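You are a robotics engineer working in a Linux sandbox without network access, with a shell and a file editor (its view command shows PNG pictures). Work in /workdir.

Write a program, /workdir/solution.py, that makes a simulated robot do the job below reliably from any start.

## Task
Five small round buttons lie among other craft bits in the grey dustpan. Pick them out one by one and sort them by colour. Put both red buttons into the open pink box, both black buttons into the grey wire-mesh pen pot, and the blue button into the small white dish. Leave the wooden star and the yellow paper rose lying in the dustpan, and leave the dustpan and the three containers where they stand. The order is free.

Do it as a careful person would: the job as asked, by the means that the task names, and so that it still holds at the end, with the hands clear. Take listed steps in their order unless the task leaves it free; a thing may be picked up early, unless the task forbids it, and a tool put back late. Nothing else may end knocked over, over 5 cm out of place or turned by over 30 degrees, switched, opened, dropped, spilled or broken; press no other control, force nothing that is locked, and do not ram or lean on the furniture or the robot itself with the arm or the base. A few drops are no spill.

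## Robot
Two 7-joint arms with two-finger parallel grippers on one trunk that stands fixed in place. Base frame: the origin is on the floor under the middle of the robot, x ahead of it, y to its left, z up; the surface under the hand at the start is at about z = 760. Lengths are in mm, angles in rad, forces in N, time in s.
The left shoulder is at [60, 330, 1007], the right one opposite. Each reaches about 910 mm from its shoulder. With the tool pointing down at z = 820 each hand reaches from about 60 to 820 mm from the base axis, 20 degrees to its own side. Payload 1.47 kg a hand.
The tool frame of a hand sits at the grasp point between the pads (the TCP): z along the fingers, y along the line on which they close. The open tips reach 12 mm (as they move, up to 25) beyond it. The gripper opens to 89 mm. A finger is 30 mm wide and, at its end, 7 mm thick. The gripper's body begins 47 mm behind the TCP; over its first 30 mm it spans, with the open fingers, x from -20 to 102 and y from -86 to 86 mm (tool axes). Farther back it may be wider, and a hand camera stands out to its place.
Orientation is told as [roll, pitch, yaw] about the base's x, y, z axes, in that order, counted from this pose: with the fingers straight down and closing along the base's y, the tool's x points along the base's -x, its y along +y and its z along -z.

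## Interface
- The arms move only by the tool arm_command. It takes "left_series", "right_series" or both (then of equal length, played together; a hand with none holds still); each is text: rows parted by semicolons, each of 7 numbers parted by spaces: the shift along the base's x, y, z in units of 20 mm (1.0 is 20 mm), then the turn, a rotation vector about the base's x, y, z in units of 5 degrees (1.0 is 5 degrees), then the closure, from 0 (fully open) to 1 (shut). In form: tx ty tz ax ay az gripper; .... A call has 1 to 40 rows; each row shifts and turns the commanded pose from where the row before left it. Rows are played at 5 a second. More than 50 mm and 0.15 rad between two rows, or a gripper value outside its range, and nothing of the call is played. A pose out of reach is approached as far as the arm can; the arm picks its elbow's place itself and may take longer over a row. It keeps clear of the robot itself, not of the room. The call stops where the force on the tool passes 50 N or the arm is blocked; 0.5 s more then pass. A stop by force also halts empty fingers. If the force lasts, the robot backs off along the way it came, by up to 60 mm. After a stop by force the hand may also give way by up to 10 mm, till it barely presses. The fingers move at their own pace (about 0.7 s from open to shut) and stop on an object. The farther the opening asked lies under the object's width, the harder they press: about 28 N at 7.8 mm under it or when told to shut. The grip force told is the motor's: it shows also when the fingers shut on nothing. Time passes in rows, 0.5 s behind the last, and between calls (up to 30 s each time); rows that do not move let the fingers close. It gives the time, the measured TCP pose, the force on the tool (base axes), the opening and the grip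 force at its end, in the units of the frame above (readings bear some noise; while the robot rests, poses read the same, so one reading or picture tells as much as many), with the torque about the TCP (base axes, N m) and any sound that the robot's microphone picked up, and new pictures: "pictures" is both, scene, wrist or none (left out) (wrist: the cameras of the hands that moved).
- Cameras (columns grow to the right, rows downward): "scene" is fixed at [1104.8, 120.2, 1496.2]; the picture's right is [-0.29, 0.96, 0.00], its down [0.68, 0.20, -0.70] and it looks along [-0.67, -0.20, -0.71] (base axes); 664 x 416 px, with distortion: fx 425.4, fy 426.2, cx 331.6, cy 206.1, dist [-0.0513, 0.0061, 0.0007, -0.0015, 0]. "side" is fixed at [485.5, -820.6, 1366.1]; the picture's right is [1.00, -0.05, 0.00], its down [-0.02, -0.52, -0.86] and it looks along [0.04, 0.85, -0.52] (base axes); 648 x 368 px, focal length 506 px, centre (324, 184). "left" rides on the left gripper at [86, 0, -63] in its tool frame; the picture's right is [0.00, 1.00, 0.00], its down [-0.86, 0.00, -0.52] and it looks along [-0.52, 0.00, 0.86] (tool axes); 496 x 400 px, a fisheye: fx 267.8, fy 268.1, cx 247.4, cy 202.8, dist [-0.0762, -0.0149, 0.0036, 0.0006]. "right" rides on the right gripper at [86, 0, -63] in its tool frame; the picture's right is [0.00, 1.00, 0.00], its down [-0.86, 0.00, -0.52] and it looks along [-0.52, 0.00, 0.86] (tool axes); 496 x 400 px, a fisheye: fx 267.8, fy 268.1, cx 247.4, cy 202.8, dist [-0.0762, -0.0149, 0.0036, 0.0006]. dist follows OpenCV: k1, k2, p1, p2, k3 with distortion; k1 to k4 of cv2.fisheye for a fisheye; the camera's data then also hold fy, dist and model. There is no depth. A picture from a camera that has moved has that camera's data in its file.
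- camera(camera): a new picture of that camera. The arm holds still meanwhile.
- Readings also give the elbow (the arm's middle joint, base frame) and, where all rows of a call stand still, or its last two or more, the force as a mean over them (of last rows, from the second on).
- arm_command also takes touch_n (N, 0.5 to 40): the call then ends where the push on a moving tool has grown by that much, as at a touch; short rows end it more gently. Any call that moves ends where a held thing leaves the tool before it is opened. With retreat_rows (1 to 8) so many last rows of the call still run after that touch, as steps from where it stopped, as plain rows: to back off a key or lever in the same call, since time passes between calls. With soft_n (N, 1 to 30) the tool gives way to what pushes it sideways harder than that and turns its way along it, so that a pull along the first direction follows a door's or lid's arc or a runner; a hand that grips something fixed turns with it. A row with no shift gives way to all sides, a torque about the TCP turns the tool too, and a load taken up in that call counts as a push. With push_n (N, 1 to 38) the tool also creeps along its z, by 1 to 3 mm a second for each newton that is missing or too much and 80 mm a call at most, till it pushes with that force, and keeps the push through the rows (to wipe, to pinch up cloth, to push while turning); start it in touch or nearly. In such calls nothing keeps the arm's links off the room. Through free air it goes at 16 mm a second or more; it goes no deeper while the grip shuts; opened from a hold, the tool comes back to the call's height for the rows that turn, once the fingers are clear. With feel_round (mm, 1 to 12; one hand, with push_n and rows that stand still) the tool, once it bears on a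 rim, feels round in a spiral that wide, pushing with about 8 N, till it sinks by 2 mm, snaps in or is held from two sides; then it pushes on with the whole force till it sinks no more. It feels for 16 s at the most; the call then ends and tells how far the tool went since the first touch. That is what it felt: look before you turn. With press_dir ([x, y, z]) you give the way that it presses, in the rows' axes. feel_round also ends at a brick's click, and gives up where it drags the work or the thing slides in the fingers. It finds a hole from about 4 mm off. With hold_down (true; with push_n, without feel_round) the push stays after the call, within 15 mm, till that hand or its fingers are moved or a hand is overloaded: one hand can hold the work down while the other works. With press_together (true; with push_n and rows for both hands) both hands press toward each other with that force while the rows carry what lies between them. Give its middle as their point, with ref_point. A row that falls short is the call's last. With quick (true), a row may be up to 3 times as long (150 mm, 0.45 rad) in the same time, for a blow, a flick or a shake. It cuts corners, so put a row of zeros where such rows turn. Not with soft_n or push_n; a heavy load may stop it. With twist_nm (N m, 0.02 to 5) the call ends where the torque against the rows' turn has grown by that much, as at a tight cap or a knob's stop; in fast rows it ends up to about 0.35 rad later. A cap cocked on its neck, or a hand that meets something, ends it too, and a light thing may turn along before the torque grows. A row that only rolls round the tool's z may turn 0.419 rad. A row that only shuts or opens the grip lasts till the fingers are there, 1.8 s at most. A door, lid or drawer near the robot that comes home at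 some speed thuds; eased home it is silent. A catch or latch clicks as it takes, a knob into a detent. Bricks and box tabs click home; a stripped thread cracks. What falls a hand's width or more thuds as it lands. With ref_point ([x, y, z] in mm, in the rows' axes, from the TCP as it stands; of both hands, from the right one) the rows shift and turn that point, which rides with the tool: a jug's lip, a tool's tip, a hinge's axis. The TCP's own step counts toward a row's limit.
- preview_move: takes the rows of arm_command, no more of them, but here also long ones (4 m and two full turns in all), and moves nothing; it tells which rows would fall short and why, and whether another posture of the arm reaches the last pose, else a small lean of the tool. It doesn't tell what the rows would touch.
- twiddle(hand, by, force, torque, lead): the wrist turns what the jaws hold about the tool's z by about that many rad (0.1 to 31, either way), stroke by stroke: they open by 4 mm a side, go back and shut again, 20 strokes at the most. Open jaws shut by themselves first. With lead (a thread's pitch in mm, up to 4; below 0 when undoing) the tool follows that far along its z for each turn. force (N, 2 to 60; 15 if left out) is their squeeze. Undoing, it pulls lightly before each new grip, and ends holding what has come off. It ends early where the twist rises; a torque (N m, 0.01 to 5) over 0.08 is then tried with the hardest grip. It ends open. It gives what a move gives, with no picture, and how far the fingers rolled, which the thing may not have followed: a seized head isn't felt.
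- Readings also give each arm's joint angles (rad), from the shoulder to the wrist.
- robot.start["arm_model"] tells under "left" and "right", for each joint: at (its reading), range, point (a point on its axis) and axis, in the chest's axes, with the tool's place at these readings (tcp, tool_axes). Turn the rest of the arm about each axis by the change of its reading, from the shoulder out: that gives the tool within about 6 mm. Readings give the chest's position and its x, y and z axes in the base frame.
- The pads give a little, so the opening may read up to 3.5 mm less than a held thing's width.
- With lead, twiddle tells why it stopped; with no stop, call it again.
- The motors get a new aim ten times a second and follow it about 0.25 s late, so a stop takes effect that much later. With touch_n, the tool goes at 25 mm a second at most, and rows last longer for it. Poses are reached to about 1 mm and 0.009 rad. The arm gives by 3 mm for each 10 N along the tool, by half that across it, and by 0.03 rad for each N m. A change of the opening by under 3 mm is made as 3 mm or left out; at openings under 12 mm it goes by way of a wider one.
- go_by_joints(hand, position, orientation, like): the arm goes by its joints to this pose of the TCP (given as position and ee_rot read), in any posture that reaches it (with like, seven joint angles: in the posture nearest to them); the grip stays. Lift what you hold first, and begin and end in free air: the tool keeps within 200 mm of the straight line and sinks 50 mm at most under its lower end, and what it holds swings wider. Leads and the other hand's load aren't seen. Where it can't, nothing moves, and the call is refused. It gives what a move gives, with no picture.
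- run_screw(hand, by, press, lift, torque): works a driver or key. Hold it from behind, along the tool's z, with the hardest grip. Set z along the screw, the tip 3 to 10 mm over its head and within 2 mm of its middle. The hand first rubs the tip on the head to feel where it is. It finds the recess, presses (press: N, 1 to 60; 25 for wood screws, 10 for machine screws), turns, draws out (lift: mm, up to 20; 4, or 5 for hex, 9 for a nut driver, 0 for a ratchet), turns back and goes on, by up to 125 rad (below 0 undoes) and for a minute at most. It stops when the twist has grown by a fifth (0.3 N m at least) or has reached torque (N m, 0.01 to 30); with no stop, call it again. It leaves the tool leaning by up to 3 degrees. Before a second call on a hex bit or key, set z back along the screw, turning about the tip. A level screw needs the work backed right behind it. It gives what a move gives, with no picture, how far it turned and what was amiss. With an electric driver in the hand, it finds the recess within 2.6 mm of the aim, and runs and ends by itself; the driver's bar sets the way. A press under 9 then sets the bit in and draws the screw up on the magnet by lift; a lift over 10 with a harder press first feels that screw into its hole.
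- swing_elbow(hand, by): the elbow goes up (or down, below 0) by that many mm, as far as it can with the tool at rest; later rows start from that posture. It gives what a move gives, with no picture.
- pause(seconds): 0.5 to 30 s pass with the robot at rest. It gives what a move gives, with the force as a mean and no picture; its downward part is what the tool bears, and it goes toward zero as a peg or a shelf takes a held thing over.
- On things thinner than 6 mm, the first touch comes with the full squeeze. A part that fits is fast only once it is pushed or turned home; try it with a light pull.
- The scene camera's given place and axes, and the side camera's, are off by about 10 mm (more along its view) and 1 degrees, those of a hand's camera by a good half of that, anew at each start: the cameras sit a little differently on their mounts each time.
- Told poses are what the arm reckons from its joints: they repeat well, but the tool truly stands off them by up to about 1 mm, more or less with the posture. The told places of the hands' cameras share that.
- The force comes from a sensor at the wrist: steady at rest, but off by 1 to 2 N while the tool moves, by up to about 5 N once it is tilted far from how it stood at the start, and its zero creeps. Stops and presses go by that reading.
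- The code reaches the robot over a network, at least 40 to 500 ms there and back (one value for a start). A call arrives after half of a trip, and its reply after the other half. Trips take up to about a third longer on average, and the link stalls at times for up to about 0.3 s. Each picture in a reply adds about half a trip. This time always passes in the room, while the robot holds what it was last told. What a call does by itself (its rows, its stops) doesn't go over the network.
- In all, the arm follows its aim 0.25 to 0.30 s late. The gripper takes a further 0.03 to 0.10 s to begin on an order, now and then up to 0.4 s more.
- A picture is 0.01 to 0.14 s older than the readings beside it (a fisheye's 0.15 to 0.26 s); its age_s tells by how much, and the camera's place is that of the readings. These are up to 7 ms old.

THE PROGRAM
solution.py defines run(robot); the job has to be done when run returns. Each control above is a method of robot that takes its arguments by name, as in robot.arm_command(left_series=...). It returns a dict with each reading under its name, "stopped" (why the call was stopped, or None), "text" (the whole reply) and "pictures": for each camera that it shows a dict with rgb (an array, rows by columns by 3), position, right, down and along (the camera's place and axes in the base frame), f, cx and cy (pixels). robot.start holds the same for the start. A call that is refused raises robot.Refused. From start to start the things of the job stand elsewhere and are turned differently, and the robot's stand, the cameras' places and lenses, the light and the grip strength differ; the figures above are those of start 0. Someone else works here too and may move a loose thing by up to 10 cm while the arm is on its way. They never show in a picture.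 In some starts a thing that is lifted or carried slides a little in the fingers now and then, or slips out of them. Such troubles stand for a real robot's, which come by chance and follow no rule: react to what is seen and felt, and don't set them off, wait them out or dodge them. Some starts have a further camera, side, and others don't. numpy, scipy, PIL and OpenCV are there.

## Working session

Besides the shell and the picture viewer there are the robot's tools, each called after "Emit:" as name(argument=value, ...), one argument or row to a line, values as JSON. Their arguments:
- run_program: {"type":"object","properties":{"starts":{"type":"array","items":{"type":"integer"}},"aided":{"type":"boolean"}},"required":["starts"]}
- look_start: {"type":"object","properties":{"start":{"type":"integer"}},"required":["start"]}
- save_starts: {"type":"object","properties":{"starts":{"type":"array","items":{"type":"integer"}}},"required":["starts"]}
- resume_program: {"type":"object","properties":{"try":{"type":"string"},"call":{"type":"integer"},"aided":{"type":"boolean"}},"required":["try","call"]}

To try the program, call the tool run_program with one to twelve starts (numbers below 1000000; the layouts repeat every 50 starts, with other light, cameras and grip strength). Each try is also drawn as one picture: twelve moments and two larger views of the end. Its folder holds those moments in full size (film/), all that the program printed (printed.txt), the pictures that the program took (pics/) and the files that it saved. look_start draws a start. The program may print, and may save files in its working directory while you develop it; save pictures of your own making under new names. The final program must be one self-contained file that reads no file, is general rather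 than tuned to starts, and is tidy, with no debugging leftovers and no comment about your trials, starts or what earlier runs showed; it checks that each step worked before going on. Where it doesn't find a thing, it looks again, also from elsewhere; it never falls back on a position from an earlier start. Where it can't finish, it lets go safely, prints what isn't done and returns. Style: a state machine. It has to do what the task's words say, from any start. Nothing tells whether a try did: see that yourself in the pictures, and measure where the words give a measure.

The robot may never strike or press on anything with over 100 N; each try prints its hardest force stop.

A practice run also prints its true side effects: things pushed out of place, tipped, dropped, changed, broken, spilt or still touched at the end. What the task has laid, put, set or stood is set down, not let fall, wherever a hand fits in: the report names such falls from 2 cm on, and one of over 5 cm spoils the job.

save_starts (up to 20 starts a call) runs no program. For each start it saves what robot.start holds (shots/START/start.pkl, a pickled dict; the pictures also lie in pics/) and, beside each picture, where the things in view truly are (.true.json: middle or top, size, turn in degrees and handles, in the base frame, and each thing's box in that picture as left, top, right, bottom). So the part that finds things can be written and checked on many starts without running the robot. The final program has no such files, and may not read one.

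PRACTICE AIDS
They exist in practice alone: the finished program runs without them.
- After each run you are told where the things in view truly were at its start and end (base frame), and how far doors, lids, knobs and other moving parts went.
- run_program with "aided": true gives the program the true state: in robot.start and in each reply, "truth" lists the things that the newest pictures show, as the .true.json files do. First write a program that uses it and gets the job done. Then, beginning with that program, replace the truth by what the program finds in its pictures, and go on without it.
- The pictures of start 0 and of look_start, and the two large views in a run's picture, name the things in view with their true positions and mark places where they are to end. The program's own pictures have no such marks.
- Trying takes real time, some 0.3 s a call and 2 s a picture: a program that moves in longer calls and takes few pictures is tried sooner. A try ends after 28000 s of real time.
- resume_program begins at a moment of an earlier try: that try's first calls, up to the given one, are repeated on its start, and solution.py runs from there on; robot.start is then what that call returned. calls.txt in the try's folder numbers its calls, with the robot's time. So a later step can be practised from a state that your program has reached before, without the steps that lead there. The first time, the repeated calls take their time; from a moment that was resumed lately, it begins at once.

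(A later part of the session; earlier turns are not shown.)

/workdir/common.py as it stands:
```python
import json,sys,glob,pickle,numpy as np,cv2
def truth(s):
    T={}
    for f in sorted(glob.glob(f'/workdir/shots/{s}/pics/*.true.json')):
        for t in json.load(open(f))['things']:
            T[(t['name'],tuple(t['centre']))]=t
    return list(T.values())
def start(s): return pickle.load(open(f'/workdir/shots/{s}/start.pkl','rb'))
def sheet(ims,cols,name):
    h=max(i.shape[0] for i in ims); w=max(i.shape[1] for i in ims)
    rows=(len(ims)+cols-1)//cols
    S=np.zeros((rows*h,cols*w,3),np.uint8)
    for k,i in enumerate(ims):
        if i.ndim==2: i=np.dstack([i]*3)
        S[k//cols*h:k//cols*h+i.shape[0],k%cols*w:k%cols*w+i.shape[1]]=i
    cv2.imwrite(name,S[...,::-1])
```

View /workdir/pics/b.png

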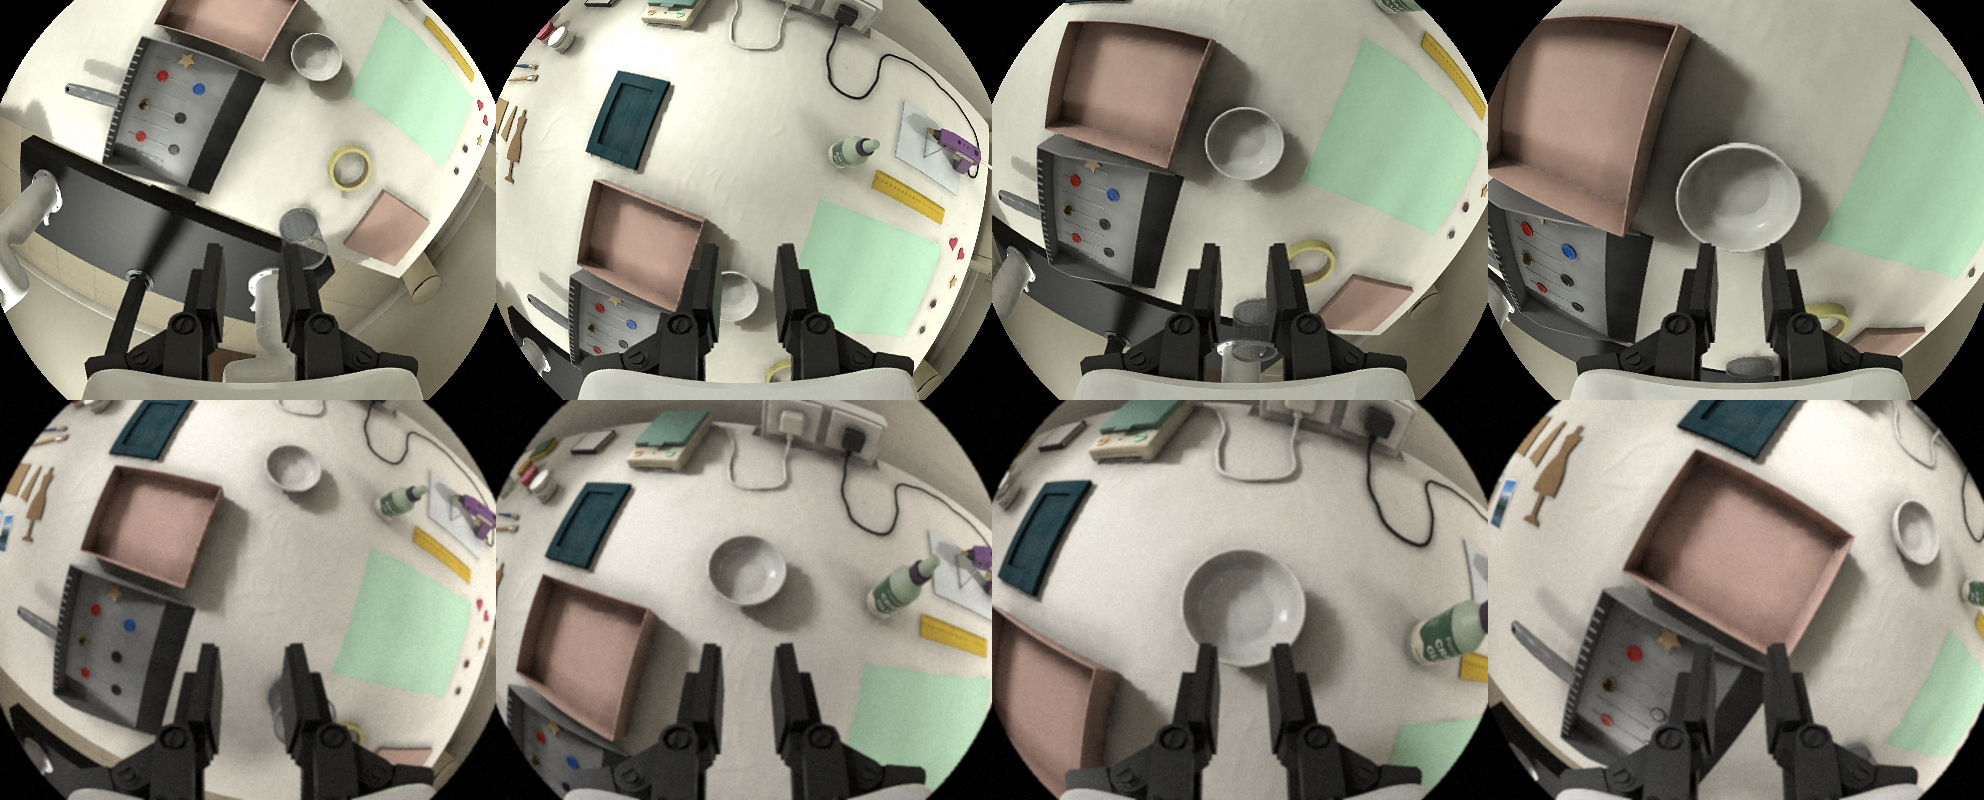

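```bash
cd /workdir; cat > vis0.py <<'E'
import numpy as np,cv2
from scipy.spatial.transform import Rotation as Rot
from scipy.optimize import least_squares
def project(pic,P,m=np.zeros(6)):
    A=np.array([pic['right'],pic['down'],pic['along']]); 
    c=(P-pic['position'])@A.T
    c=(c-m[:3])@Rot.from_rotvec(m[3:6]).as_matrix()
    r=np.hypot(c[...,0],c[...,1]); th=np.arctan2(r,c[...,2]); k=pic['dist']; t2=th*th
    d=th*(1+t2*(k[0]+t2*(k[1]+t2*(k[2]+t2*k[3]))))/np.maximum(r,1e-9)
    return np.stack([pic['f']*d*c[...,0]+pic['cx'],pic['fy']*d*c[...,1]+pic['cy']],-1)
def ortho(pic,c,half,res,z,m=np.zeros(6)):
    a=np.arange(-half,half+1e-6,res)
    P=np.stack(np.broadcast_arrays(c[0]+a[:,None],c[1]+a[None,:],z),-1)
    uv=project(pic,P,m).astype(np.float32)
    return cv2.remap(pic['rgb'],uv[...,0],uv[...,1],cv2.INTER_CUBIC)
def ring(img,r,res):
    L=np.log(img.astype(np.float32)+8); L=cv2.GaussianBlur(L,(0,0),.6/res)
    gx=cv2.Sobel(L,-1,0,1)/8/res; gy=cv2.Sobel(L,-1,1,0)/8/res
    c=(gx*gx-gy*gy).sum(2); s=(2*gx*gy).sum(2); e=(gx*gx+gy*gy).sum(2)+.05**2
    n=int(r/res+4); a=np.arange(-n,n+1)*res; X,Y=np.meshgrid(a,a,indexing='ij'); R=np.hypot(X,Y)+1e-6
    w=np.exp(-.5*((R-r)/.6)**2); w/=w.sum()
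    return cv2.filter2D(c/e,-1,w*(X*X-Y*Y)/R/R)+cv2.filter2D(s/e,-1,w*2*X*Y/R/R)
def calib(pics,B,z=766.5):
    m=np.zeros(6)
    for it in range(2):
        obs=[]
        for p in pics:
            for b in B:
                uv=project(p,np.r_[b[:2],z],m)
                if not(20<uv[0]<476 and 20<uv[1]<240): continue
                S=ring(ortho(p,b,36,.25,z,m),11,.25)[64:-64,64:-64]
                i,j=np.unravel_index(S.argmax(),S.shape)
                if S.max()>.4: obs.append((p,np.r_[b[:2],z],project(p,np.array([b[0]-20+i*.25,b[1]-20+j*.25,z]),m)))
        f=lambda m:np.concatenate([project(p,b,m)-uv for p,b,uv in obs])
        r=least_squares(f,m,loss='soft_l1',x_scale=[1,1,1,.005,.005,.005]); m=r.x
    print(len(obs),'obs; mount',m[:3].round(1),np.degrees(m[3:]).round(2),'rms',np.sqrt(np.mean(r.fun**2)).round(2))
    return m
E
python3 - <<'E'
from common import *
from vis0 import *
out=[]
for run,s in(('004_start0',0),('005_start4',4),('005_start28',28)):
    L=pickle.load(open(f'runs/{run}/log.pkl','rb'))
    T=truth(s); g=lambda n:[np.array(t['centre'],float) for t in T if t['name']==n]
    pics=[(t,r['pictures']['right']) for t,r in L if 'right' in r.get('pictures',{})]
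    m=calib([p for t,p in pics if t in('p','v1','v2','v3','v4','s1')],g('button'))
    if s==4:
        pan=g('dustpan')[0]
        P=[p for t,p in pics if t=='p']
        def grid(im,half,res,st):
            im=(255*(im/255.)**.6).astype(np.uint8)
            for k in range(-half//st*st,half+1,st):
                q=int(round((k+half)/res))
                im[q:q+1,::4]=(0,255,0) if k else (255,0,0); im[::4,q:q+1]=(0,255,0) if k else (255,0,0)
            return im
        for z in(763,824):
            for p in P: out.append(grid(ortho(p,pan,200,.7,z,m),200,.7,50))
sheet(out,3,'pics/a.png')
E
```

```text
20 obs; mount [-3.5 -1.9 -0.7] [-1.25  0.1  -0.06] rms 0.75
20 obs; mount [ -0.7   0.2 -11.7] [ 0.31 -0.43 -0.23] rms 0.37
17 obs; mount [-2.2 -0.5  2.2] [-0.58  0.15 -0.35] rms 0.88
```

View /workdir/pics/a.png

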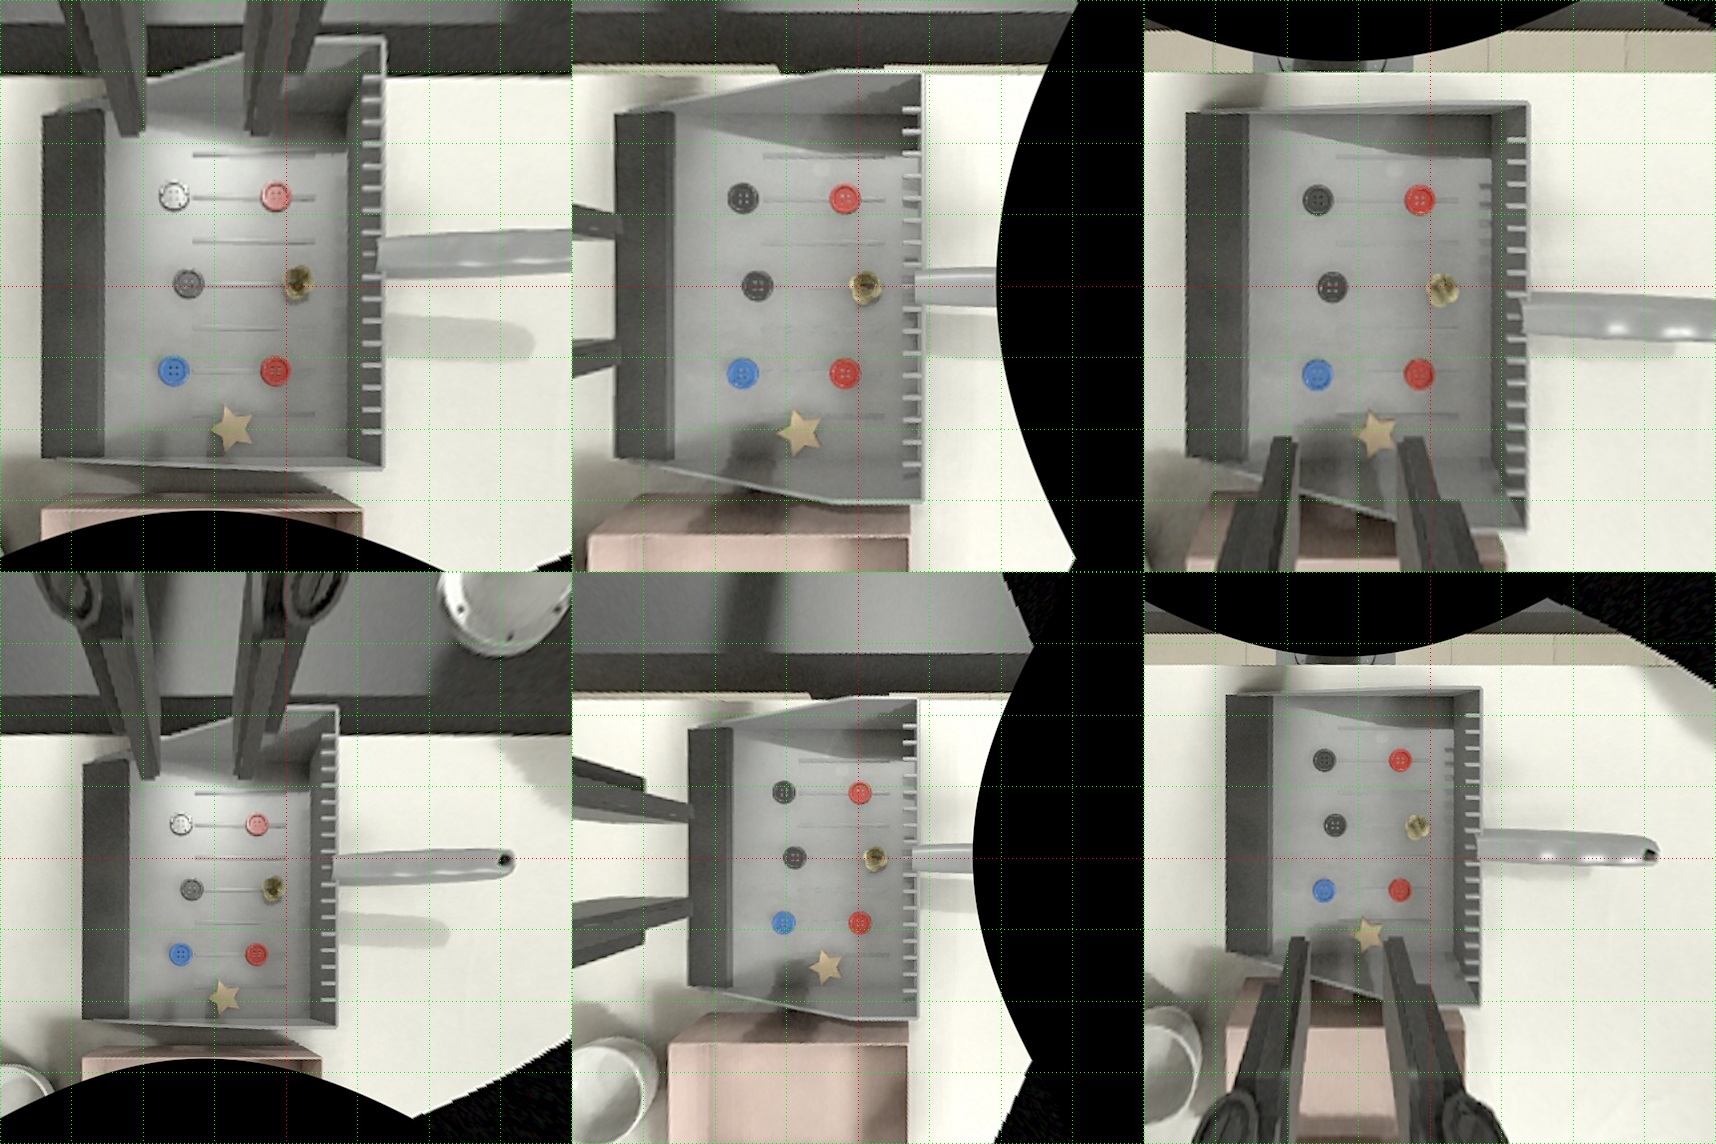

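```bash
cd /workdir; mkdir -p src; cat > src/a_head.py <<'E'
"""Sort the five buttons out of the dustpan: red to the box, black to the pot, blue to the dish.

The right hand does the job and its camera does all the looking.  Lengths are in mm and angles
in rad, in the base frame; places on the table are complex numbers x + iy.
"""
from collections import namedtuple
from dataclasses import dataclass

import cv2
import numpy as np
from scipy.optimize import least_squares
from scipy.spatial.transform import Rotation

TABLE = 760.0
HOME = {"red": "box", "black": "pot", "blue": "dish"}
WANTED = {"red": 2, "black": 2, "blue": 1}

BUTTON_RADIUS, BUTTON_HEIGHT = 11.0, 4.0
BOX_HALF, BOX_HEIGHT = (95.0, 75.0), 40.0
POT_RADIUS, POT_HEIGHT = 40.0, 98.0
DISH_RADIUS, DISH_HEIGHT = 42.0, 30.0
PAN_HALF, PAN_HEIGHT, PAN_LIP = (108.0, 122.0), 47.0, 44.0      # the handle points along its x
BOTTLE_RADIUS, BOTTLE_HEIGHT = 20.0, 132.0
FLOOR = {"pan": 3.5, "box": 2.0, "pot": 4.0, "dish": 7.0, "table": 0.0}

FULL_OPENING = 89.0
TIP = 25.0                                   # the fingertips of a narrow grip, beyond the TCP
CAMERA = np.array([86.0, 0.0, -63.0])        # in the tool frame
CAMERA_AXES = np.array([[0, 1, 0], [-0.8562, 0, -0.5167], [-0.5167, 0, 0.8562]])
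DOWN = np.diag([-1.0, 1.0, -1.0])            # the tool's axes at zero roll, pitch and yaw
UP = np.array([0.0, 0.0, 1.0])


# ---------------------------------------------------------------------------------- geometry

def unit(angle):
    return np.exp(1j * np.asarray(angle))


def point(place, height=0.0):
    """Base-frame points at the given places, so high above the table."""
    place = np.asarray(place, complex)
    return np.stack(np.broadcast_arrays(place.real, place.imag, TABLE + np.asarray(height)), -1)


def place_of(points):
    return points[..., 0] + 1j * points[..., 1]


def turn(vector):
    return Rotation.from_rotvec(vector).as_matrix()


def grid(reach, step):
    steps = np.arange(-round(reach / step), round(reach / step) + 1) * step
    return steps[:, None] + 1j * steps[None, :]


def circle(radius, count=48):
    return radius * unit(np.arange(count) * 2 * np.pi / count)


def line(start, end, step=10.0):
    return np.linspace(start, end, max(2, int(abs(end - start) / step) + 1)).astype(complex)


def rectangle(half, grow=0.0, step=14.0):
    a, b = half[0] + grow, half[1] + grow
    corners = [complex(a, b), complex(-a, b), complex(-a, -b), complex(a, -b)]
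    return np.concatenate([line(corners[i - 1], corners[i], step)[1:] for i in range(4)])


def block(xs, ys, zs):
    return np.array([(x, y, z) for x in xs for y in ys for z in zs], float)


def tip_reach(opening):
    """How far the fingertips stand beyond the TCP: they swing on links as they close."""
    return TIP - 55.0 + np.sqrt(55.0 ** 2 - (opening / 2 - 9.0) ** 2)

E
cat > src/b_vision.py <<'E'

# ------------------------------------------------------------------------------------ vision

class Lens:
    """What is learnt about the hand's camera: the error of its mount and its colour cast."""

    def __init__(self):
        self.mount = np.zeros(6)
        self.cast = None


class View:
    """One picture of a hand's fisheye, with its colours as logarithms relative to the table."""

    def __init__(self, picture, lens, opening, holding=False):
        self.picture, self.lens = picture, lens
        self.position = np.asarray(picture["position"], float)
        self.axes = np.array([picture[k] for k in ("right", "down", "along")], float)
        self.clear = self._clear_pixels(opening, holding)
        colour = np.log(picture["rgb"].astype(np.float32) + 8.0)
        seen = colour[self.clear > 0]
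        light = seen.mean(1)
        low, high = np.percentile(light, [60, 90])
        if lens.cast is None:
            table = np.median(seen[(light >= low) & (light <= high)], 0)
            lens.cast = table - table.mean()
        self.colour = (colour - lens.cast - high).astype(np.float32)

    def _pixels(self, rays, mount=None):
        mount = self.lens.mount if mount is None else mount
        rays = (rays - mount[:3]) @ turn(mount[3:])
        p = self.picture
        off_axis = np.maximum(np.hypot(rays[..., 0], rays[..., 1]), 1e-9)
        angle = np.minimum(np.arctan2(off_axis, rays[..., 2]), 1.5)
        scale = angle * np.polyval([*p["dist"][::-1], 1.0], angle ** 2) / off_axis
        return np.stack([p["f"] * scale * rays[..., 0] + p["cx"],
                         p["fy"] * scale * rays[..., 1] + p["cy"]], -1)

    def project(self, points, mount=None):
        return self._pixels((points - self.position) @ self.axes.T, mount)

    def _clear_pixels(self, opening, holding):
        """The pixels that are inside the image circle and not hidden by the hand."""
        p = self.picture
        clear = np.zeros(p["rgb"].shape[:2], np.uint8)
        cv2.circle(clear, (round(p["cx"]), round(p["cy"])), round(0.97 * p["f"]), 1, -1)
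        half, tip = opening / 2, tip_reach(opening)
        parts = [block((-25, 25), (-55, 0, 55), (-47, -62))]
        for side in (-1, 1):
            inner = 0 if holding else side * half
            parts.append(np.vstack([block((-16, 16), (inner, side * (half + 8)), (tip, tip - 8)),
                                    block((-12, 12), (inner, side * (half + 17)), (tip - 11,))]))
            parts.append(block((-16, 16), side * (half + np.array([0, 17])), (tip - 11, tip - 45)))
            parts.append(np.vstack([block((-14, 14), side * (half + np.array([0, 22])), (tip - 42,)),
                                    block((-14, 14), (side * 10, side * (half + 58)), (-48,))]))
        for part in parts:
            corners = self._pixels((part - CAMERA) @ CAMERA_AXES.T).round().astype(np.int32)
            cv2.fillConvexPoly(clear, cv2.convexHull(corners), 0)
        margin = 7 if self.lens.mount.any() else 21
        return cv2.erode(clear, np.ones((margin, margin), np.uint8))


class Plan:
    """A view redrawn as a map of a level plane, and cues between -1 and 1 that are read off it."""

    def __init__(self, view, centre, reach, step, height):
        places = centre + grid(reach, step)
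        self.origin, self.step = places[0, 0], step
        pixels = view.project(point(places, height)).astype(np.float32)
        self.colour = cv2.remap(view.colour, pixels, None, cv2.INTER_LINEAR,
                                borderMode=cv2.BORDER_REPLICATE)
        self.seen = cv2.remap(view.clear, pixels, None, cv2.INTER_NEAREST).astype(np.float32)
        self.blur = max(0.8, np.linalg.norm(point(centre, height) - view.position)
                        / view.picture["f"] / step * 0.7)
        self.cues = {"seen": self.seen}

    def _edges(self):
        """Edges as complex numbers: twice the angle of their normal, and their strength."""
        smooth = cv2.GaussianBlur(self.colour, (0, 0), self.blur)
        slope = (cv2.Sobel(smooth, -1, 0, 1) + 1j * cv2.Sobel(smooth, -1, 1, 0)) * self.blur / 8
        return (slope ** 2).sum(2) / ((np.abs(slope) ** 2).sum(2) + 0.03 ** 2)

    def _cue(self, name):
        if name == "edge":
            return self._edges()
        red, green, blue = cv2.split(cv2.GaussianBlur(self.colour, (0, 0), self.blur))
        light = (red + green + blue) / 3
        tint = np.maximum(np.maximum(red, green), blue) - np.minimum(np.minimum(red, green), blue)
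        cue = {"pink": lambda: np.minimum((red - green - 0.10) / 0.05, (red - blue - 0.10) / 0.05),
               "grey": lambda: np.minimum((-light - 0.45) / 0.2, (blue - red + 0.16) / 0.06),
               "white": lambda: np.minimum((light + 0.95) / 0.3, (0.17 - tint) / 0.06),
               "green": lambda: np.minimum((green - red - 0.22) / 0.1, (-light - 0.5) / 0.2),
               "light": lambda: (light + 1.2) / 1.2}[name]()
        return np.clip(cue, -1, 1)

    def read(self, name, places):
        if name not in self.cues:
            self.cues[name] = self._cue(name) * self.seen
        return self.cues[name][self.index(places)]

    def index(self, places):
        cells = (places - self.origin) / self.step
        last = len(self.seen) - 1
        return (np.clip(np.rint(cells.real), 0, last).astype(int),
                np.clip(np.rint(cells.imag), 0, last).astype(int))


Probe = namedtuple("Probe", "cue height places weight")
Shape = namedtuple("Shape", "probes symmetry step accept")


@dataclass
class Thing:
    place: complex
    yaw: float = 0.0
    score: float = 0.0
    colour: str = None

    def local(self, places):
        return (places - self.place) * unit(-self.yaw)

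    def world(self, places):
        return self.place + places * unit(self.yaw)


def ring(radius, height, weight, count=48):
    return Probe("edge", height, circle(radius, count), weight)


def pan_probes():
    a, b = PAN_HALF

    def across(x, trim=6.0):
        return line(x - 1j * (b - trim), x + 1j * (b - trim), 16)

    def sides(x0, x1, y):
        return np.r_[line(x0 + 1j * y, x1 + 1j * y), line(x0 - 1j * y, x1 - 1j * y)]

    lip = -a + PAN_LIP
    probes = [Probe("grey", 3, np.r_[across(-40), across(20), across(80)], 0.15)]
    for gap in (3.0, 10.0):
        probes += [
            Probe("light", 3, across(-a - gap), 0.10),
            Probe("light", 3, np.r_[across(-a + gap), across(lip - gap)], -0.20),
            Probe("light", 3, across(lip + gap), 0.10),
            Probe("grey", 3, sides(-a + 4, lip, b - gap), 0.08),
            Probe("grey", 3, sides(-a + 4, lip - 20, b + gap), -0.08),
            Probe("grey", PAN_HEIGHT, np.r_[across(a - 4 - gap), sides(50, a - 6, b - gap)], 0.08),
            Probe("grey", PAN_HEIGHT, np.r_[across(a + gap), sides(50, a - 6, b + gap)], -0.08)]
    return probes


def box_probes():
    probes = [Probe("pink", 0, rectangle(BOX_HALF, -45, 25), 0.12)]
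    for height in (0, BOX_HEIGHT):
        for gap in (2.5, 10.0):
            probes += [Probe("pink", height, rectangle(BOX_HALF, -gap), 0.11),
                       Probe("pink", height, rectangle(BOX_HALF, gap), -0.11)]
    return probes + [Probe("light", 0, rectangle(BOX_HALF, -45, 25), 0.6),      # walls shade it
                     Probe("light", BOX_HEIGHT, rectangle(BOX_HALF, -8), -0.6)]


SHAPES = {
    "pan": Shape(pan_probes(), 1, 10.0, 0.5),
    "box": Shape(box_probes(), 2, 10.0, 0.5),
    "pot": Shape([ring(POT_RADIUS, POT_HEIGHT - 3, 0.25), ring(POT_RADIUS - 4, POT_HEIGHT - 3, 0.15),
                  ring(POT_RADIUS - 1, 3, 0.25),
                  Probe("grey", 3, np.r_[circle(33, 16), circle(18, 8)], 0.2),
                  Probe("grey", 3, circle(50, 24), -0.15)], 0, 2.0, 0.45),
    "dish": Shape([ring(DISH_RADIUS, DISH_HEIGHT, 0.45), ring(DISH_RADIUS - 3.5, DISH_HEIGHT, 0.25),
                   Probe("white", DISH_HEIGHT, np.r_[circle(40, 16), circle(30, 12)], 0.3)],
                  0, 2.0, 0.55),
}


def _rate(shape, plans, places, yaw):
    """How well the shape fits at each of the places, and how much of it would be in view."""
    score, seen = 0.0, 0.0
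    for probe in shape.probes:
        offsets = probe.places * unit(yaw)
        spots = places[:, None] + offsets
        values = plans[probe.height].read(probe.cue, spots)
        if probe.cue == "edge":
            values = (values * np.conj(offsets / np.abs(offsets)) ** 2).real
        score = score + probe.weight * values.mean(1)
        seen = seen + abs(probe.weight) * plans[probe.height].read("seen", spots).mean(1)
    return score, seen / sum(abs(probe.weight) for probe in shape.probes)


def match(view, shape, centre, reach):
    """The best fit of a shape within reach of centre, searched from coarse to fine."""
    size = max(np.abs(probe.places).max() for probe in shape.probes) + 4
    heights = {probe.height for probe in shape.probes}
    yaws = np.arange(0, 2 * np.pi / shape.symmetry, np.radians(7.5)) if shape.symmetry else [0.0]
    step, yaw_step = shape.step, np.radians(7.5)
    for fineness in ((2.0, 1.0, 1.0) if shape.symmetry else (2.0, 0.5)):
        plans = {h: Plan(view, centre, reach + size, fineness, h) for h in heights}
        places = (centre + grid(reach, step)).ravel()
        places = places[plans[min(heights)].read("seen", places) + (reach < 200) > 0]
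        if not len(places):
            return Thing(centre)
        rated = np.array([_rate(shape, plans, places, yaw) for yaw in yaws])
        scores = rated[:, 0] / np.maximum(rated[:, 1], 0.75)
        i, j = np.unravel_index(scores.argmax(), scores.shape)
        best = Thing(complex(places[j]), float(yaws[i]), float(scores[i, j]))
        centre, reach, step, yaw_step = best.place, 1.5 * step, step / 4, yaw_step / 3
        yaws = best.yaw + yaw_step * np.arange(-3, 4) if shape.symmetry else yaws
    return best

E
cat src/a_head.py src/b_vision.py > v.py
cat > t_coarse.py <<'E'
from common import *
import v,time,sys
from multiprocessing import Pool
NAMES={'pan':'dustpan','box':'gift box','pot':'pen pot','dish':'bead dish'}
def tp(T,k):
    t=[t for t in T if t['name']==NAMES[k]]
    if not t: return None,None
    t=t[0]; p=complex(*t['centre'][:2]); y=np.radians(t['yaw'])
    if k=='pan': y+=np.pi; p-=63*v.unit(y)
    return p,y
def one(s):
    st=start(s); T=truth(s); out=[]
    for h in('right','left'):
        V=v.View(st['pictures'][h],v.Lens(),89)
        for k in sys.argv[1:]:
            t=v.match(V,v.SHAPES[k],560-50j,400); p,y=tp(T,k)
            per=2*np.pi/max(1,v.SHAPES[k].symmetry)
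            out.append((s,h,k,abs(t.place-p),np.degrees((t.yaw-y+per/2)%per-per/2),t.score,t.place))
    return out
if __name__=='__main__':
    t0=time.time()
    R=sum(Pool(2).map(one,range(50)),[]); print(time.time()-t0)
    for k in sys.argv[1:]:
        ok=[r for r in R if r[2]==k and r[3]<35]; bad=[r for r in R if r[2]==k and r[3]>=35]
        print(k,len(ok),'err',np.percentile([r[3] for r in ok],[50,90,100]).round(1),'yaw',np.percentile([abs(r[4]) for r in ok],[50,90,100]).round(1),'score',np.percentile([r[5] for r in ok],[0,10,50,90]).round(2))
        print('   bad',[(r[0],r[1][0],round(r[5],2),np.round(r[6])) for r in sorted(bad,key=lambda r:-r[5])[:8]])
E
python3 t_coarse.py pan box pot dish 2>&1 | sed 's/np.complex128//g'
```

```text
319.84743642807007
pan 100 err [ 6.7 12.4 20. ] yaw [0.  0.8 2.5] score [0.56 0.7  0.83 0.96]
   bad []
box 91 err [14.9 26.  31.9] yaw [ 1.   5.  89.2] score [0.52 0.72 0.83 0.93]
   bad [(24, 'l', 0.83, (814-28j)), (25, 'r', 0.7, (734-9j)), (42, 'r', 0.63, (721+75j)), (22, 'l', 0.59, (774-82j)), (46, 'l', 0.48, (791+3j)), (28, 'r', 0.47, (738+39j)), (0, 'r', 0.46, (933-375j)), (14, 'r', 0.42, (937-368j))]
pot 97 err [ 8.1 13.8 21.9] yaw [ 98. 170. 177.] score [0.43 0.61 0.71 0.78]
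   bad [(43, 'l', 0.48, (604+135j)), (17, 'r', 0.41, (410-366j)), (33, 'l', 0.34, (851+236j))]
dish 24 err [ 9.6 14.7 15.5] yaw [ 81.  168.8 179. ] score [0.68 0.74 0.8  0.84]
   bad [(16, 'r', 0.88, (705-198j)), (14, 'l', 0.88, (358-200j)), (43, 'r', 0.88, (748-131j)), (37, 'l', 0.87, (524-288j)), (24, 'l', 0.87, (526-192j)), (25, 'r', 0.87, (720-274j)), (15, 'l', 0.87, (376-210j)), (20, 'l', 0.86, (388-136j))]
```

```bash
cd /workdir; cat > dbg.py <<'E'
from common import *
import v
def draw(V,things,scale=1,gam=.7):
    im=(255*(V.picture['rgb']/255.)**gam).astype(np.uint8)
    im[V.clear==0]=im[V.clear==0]//2+np.array([0,0,60],np.uint8)
    if scale!=1: im=cv2.resize(im,None,fx=scale,fy=scale,interpolation=cv2.INTER_CUBIC)
    for k,t in things:
        if t is None: continue
        C={'pan':[(v.rectangle(v.PAN_HALF,0,5),3),(v.line(108-122j,108+122j,5),47)],'box':[(v.rectangle(v.BOX_HALF,0,5),40)],'pot':[(v.circle(40),98),(v.circle(39),2)],'dish':[(v.circle(42),30)],'button':[(v.circle(13,16),6)],'bottle':[(v.circle(20,16),0),(v.circle(8,8),130)]}[k]
        for c,h in C:
            for p in V.project(v.point(t.world(c),h)): cv2.circle(im,tuple(((p+.5)*scale).astype(int).tolist()),0 if scale==1 else 1,(0,255,0) if k!='dish' else (255,0,255),-1)
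        p=V.project(v.point(t.place))*scale
        cv2.putText(im,'%s %.2f'%(t.colour or k,t.score),(int(p[0])+8,int(p[1])),0,.4,(255,255,0) if k!='dish' else(255,0,0),1)
    return im
E
python3 - <<'E'
from dbg import *
out=[]
for s,h in((16,'right'),(14,'left'),(43,'right'),(24,'left'),(0,'right'),(17,'right')):
    V=v.View(start(s)['pictures'][h],v.Lens(),89)
    out.append(draw(V,[(k,v.match(V,v.SHAPES[k],560-50j,400)) for k in v.SHAPES]))
sheet(out,3,'pics/a.png')
E
```

```text
(no output)
```

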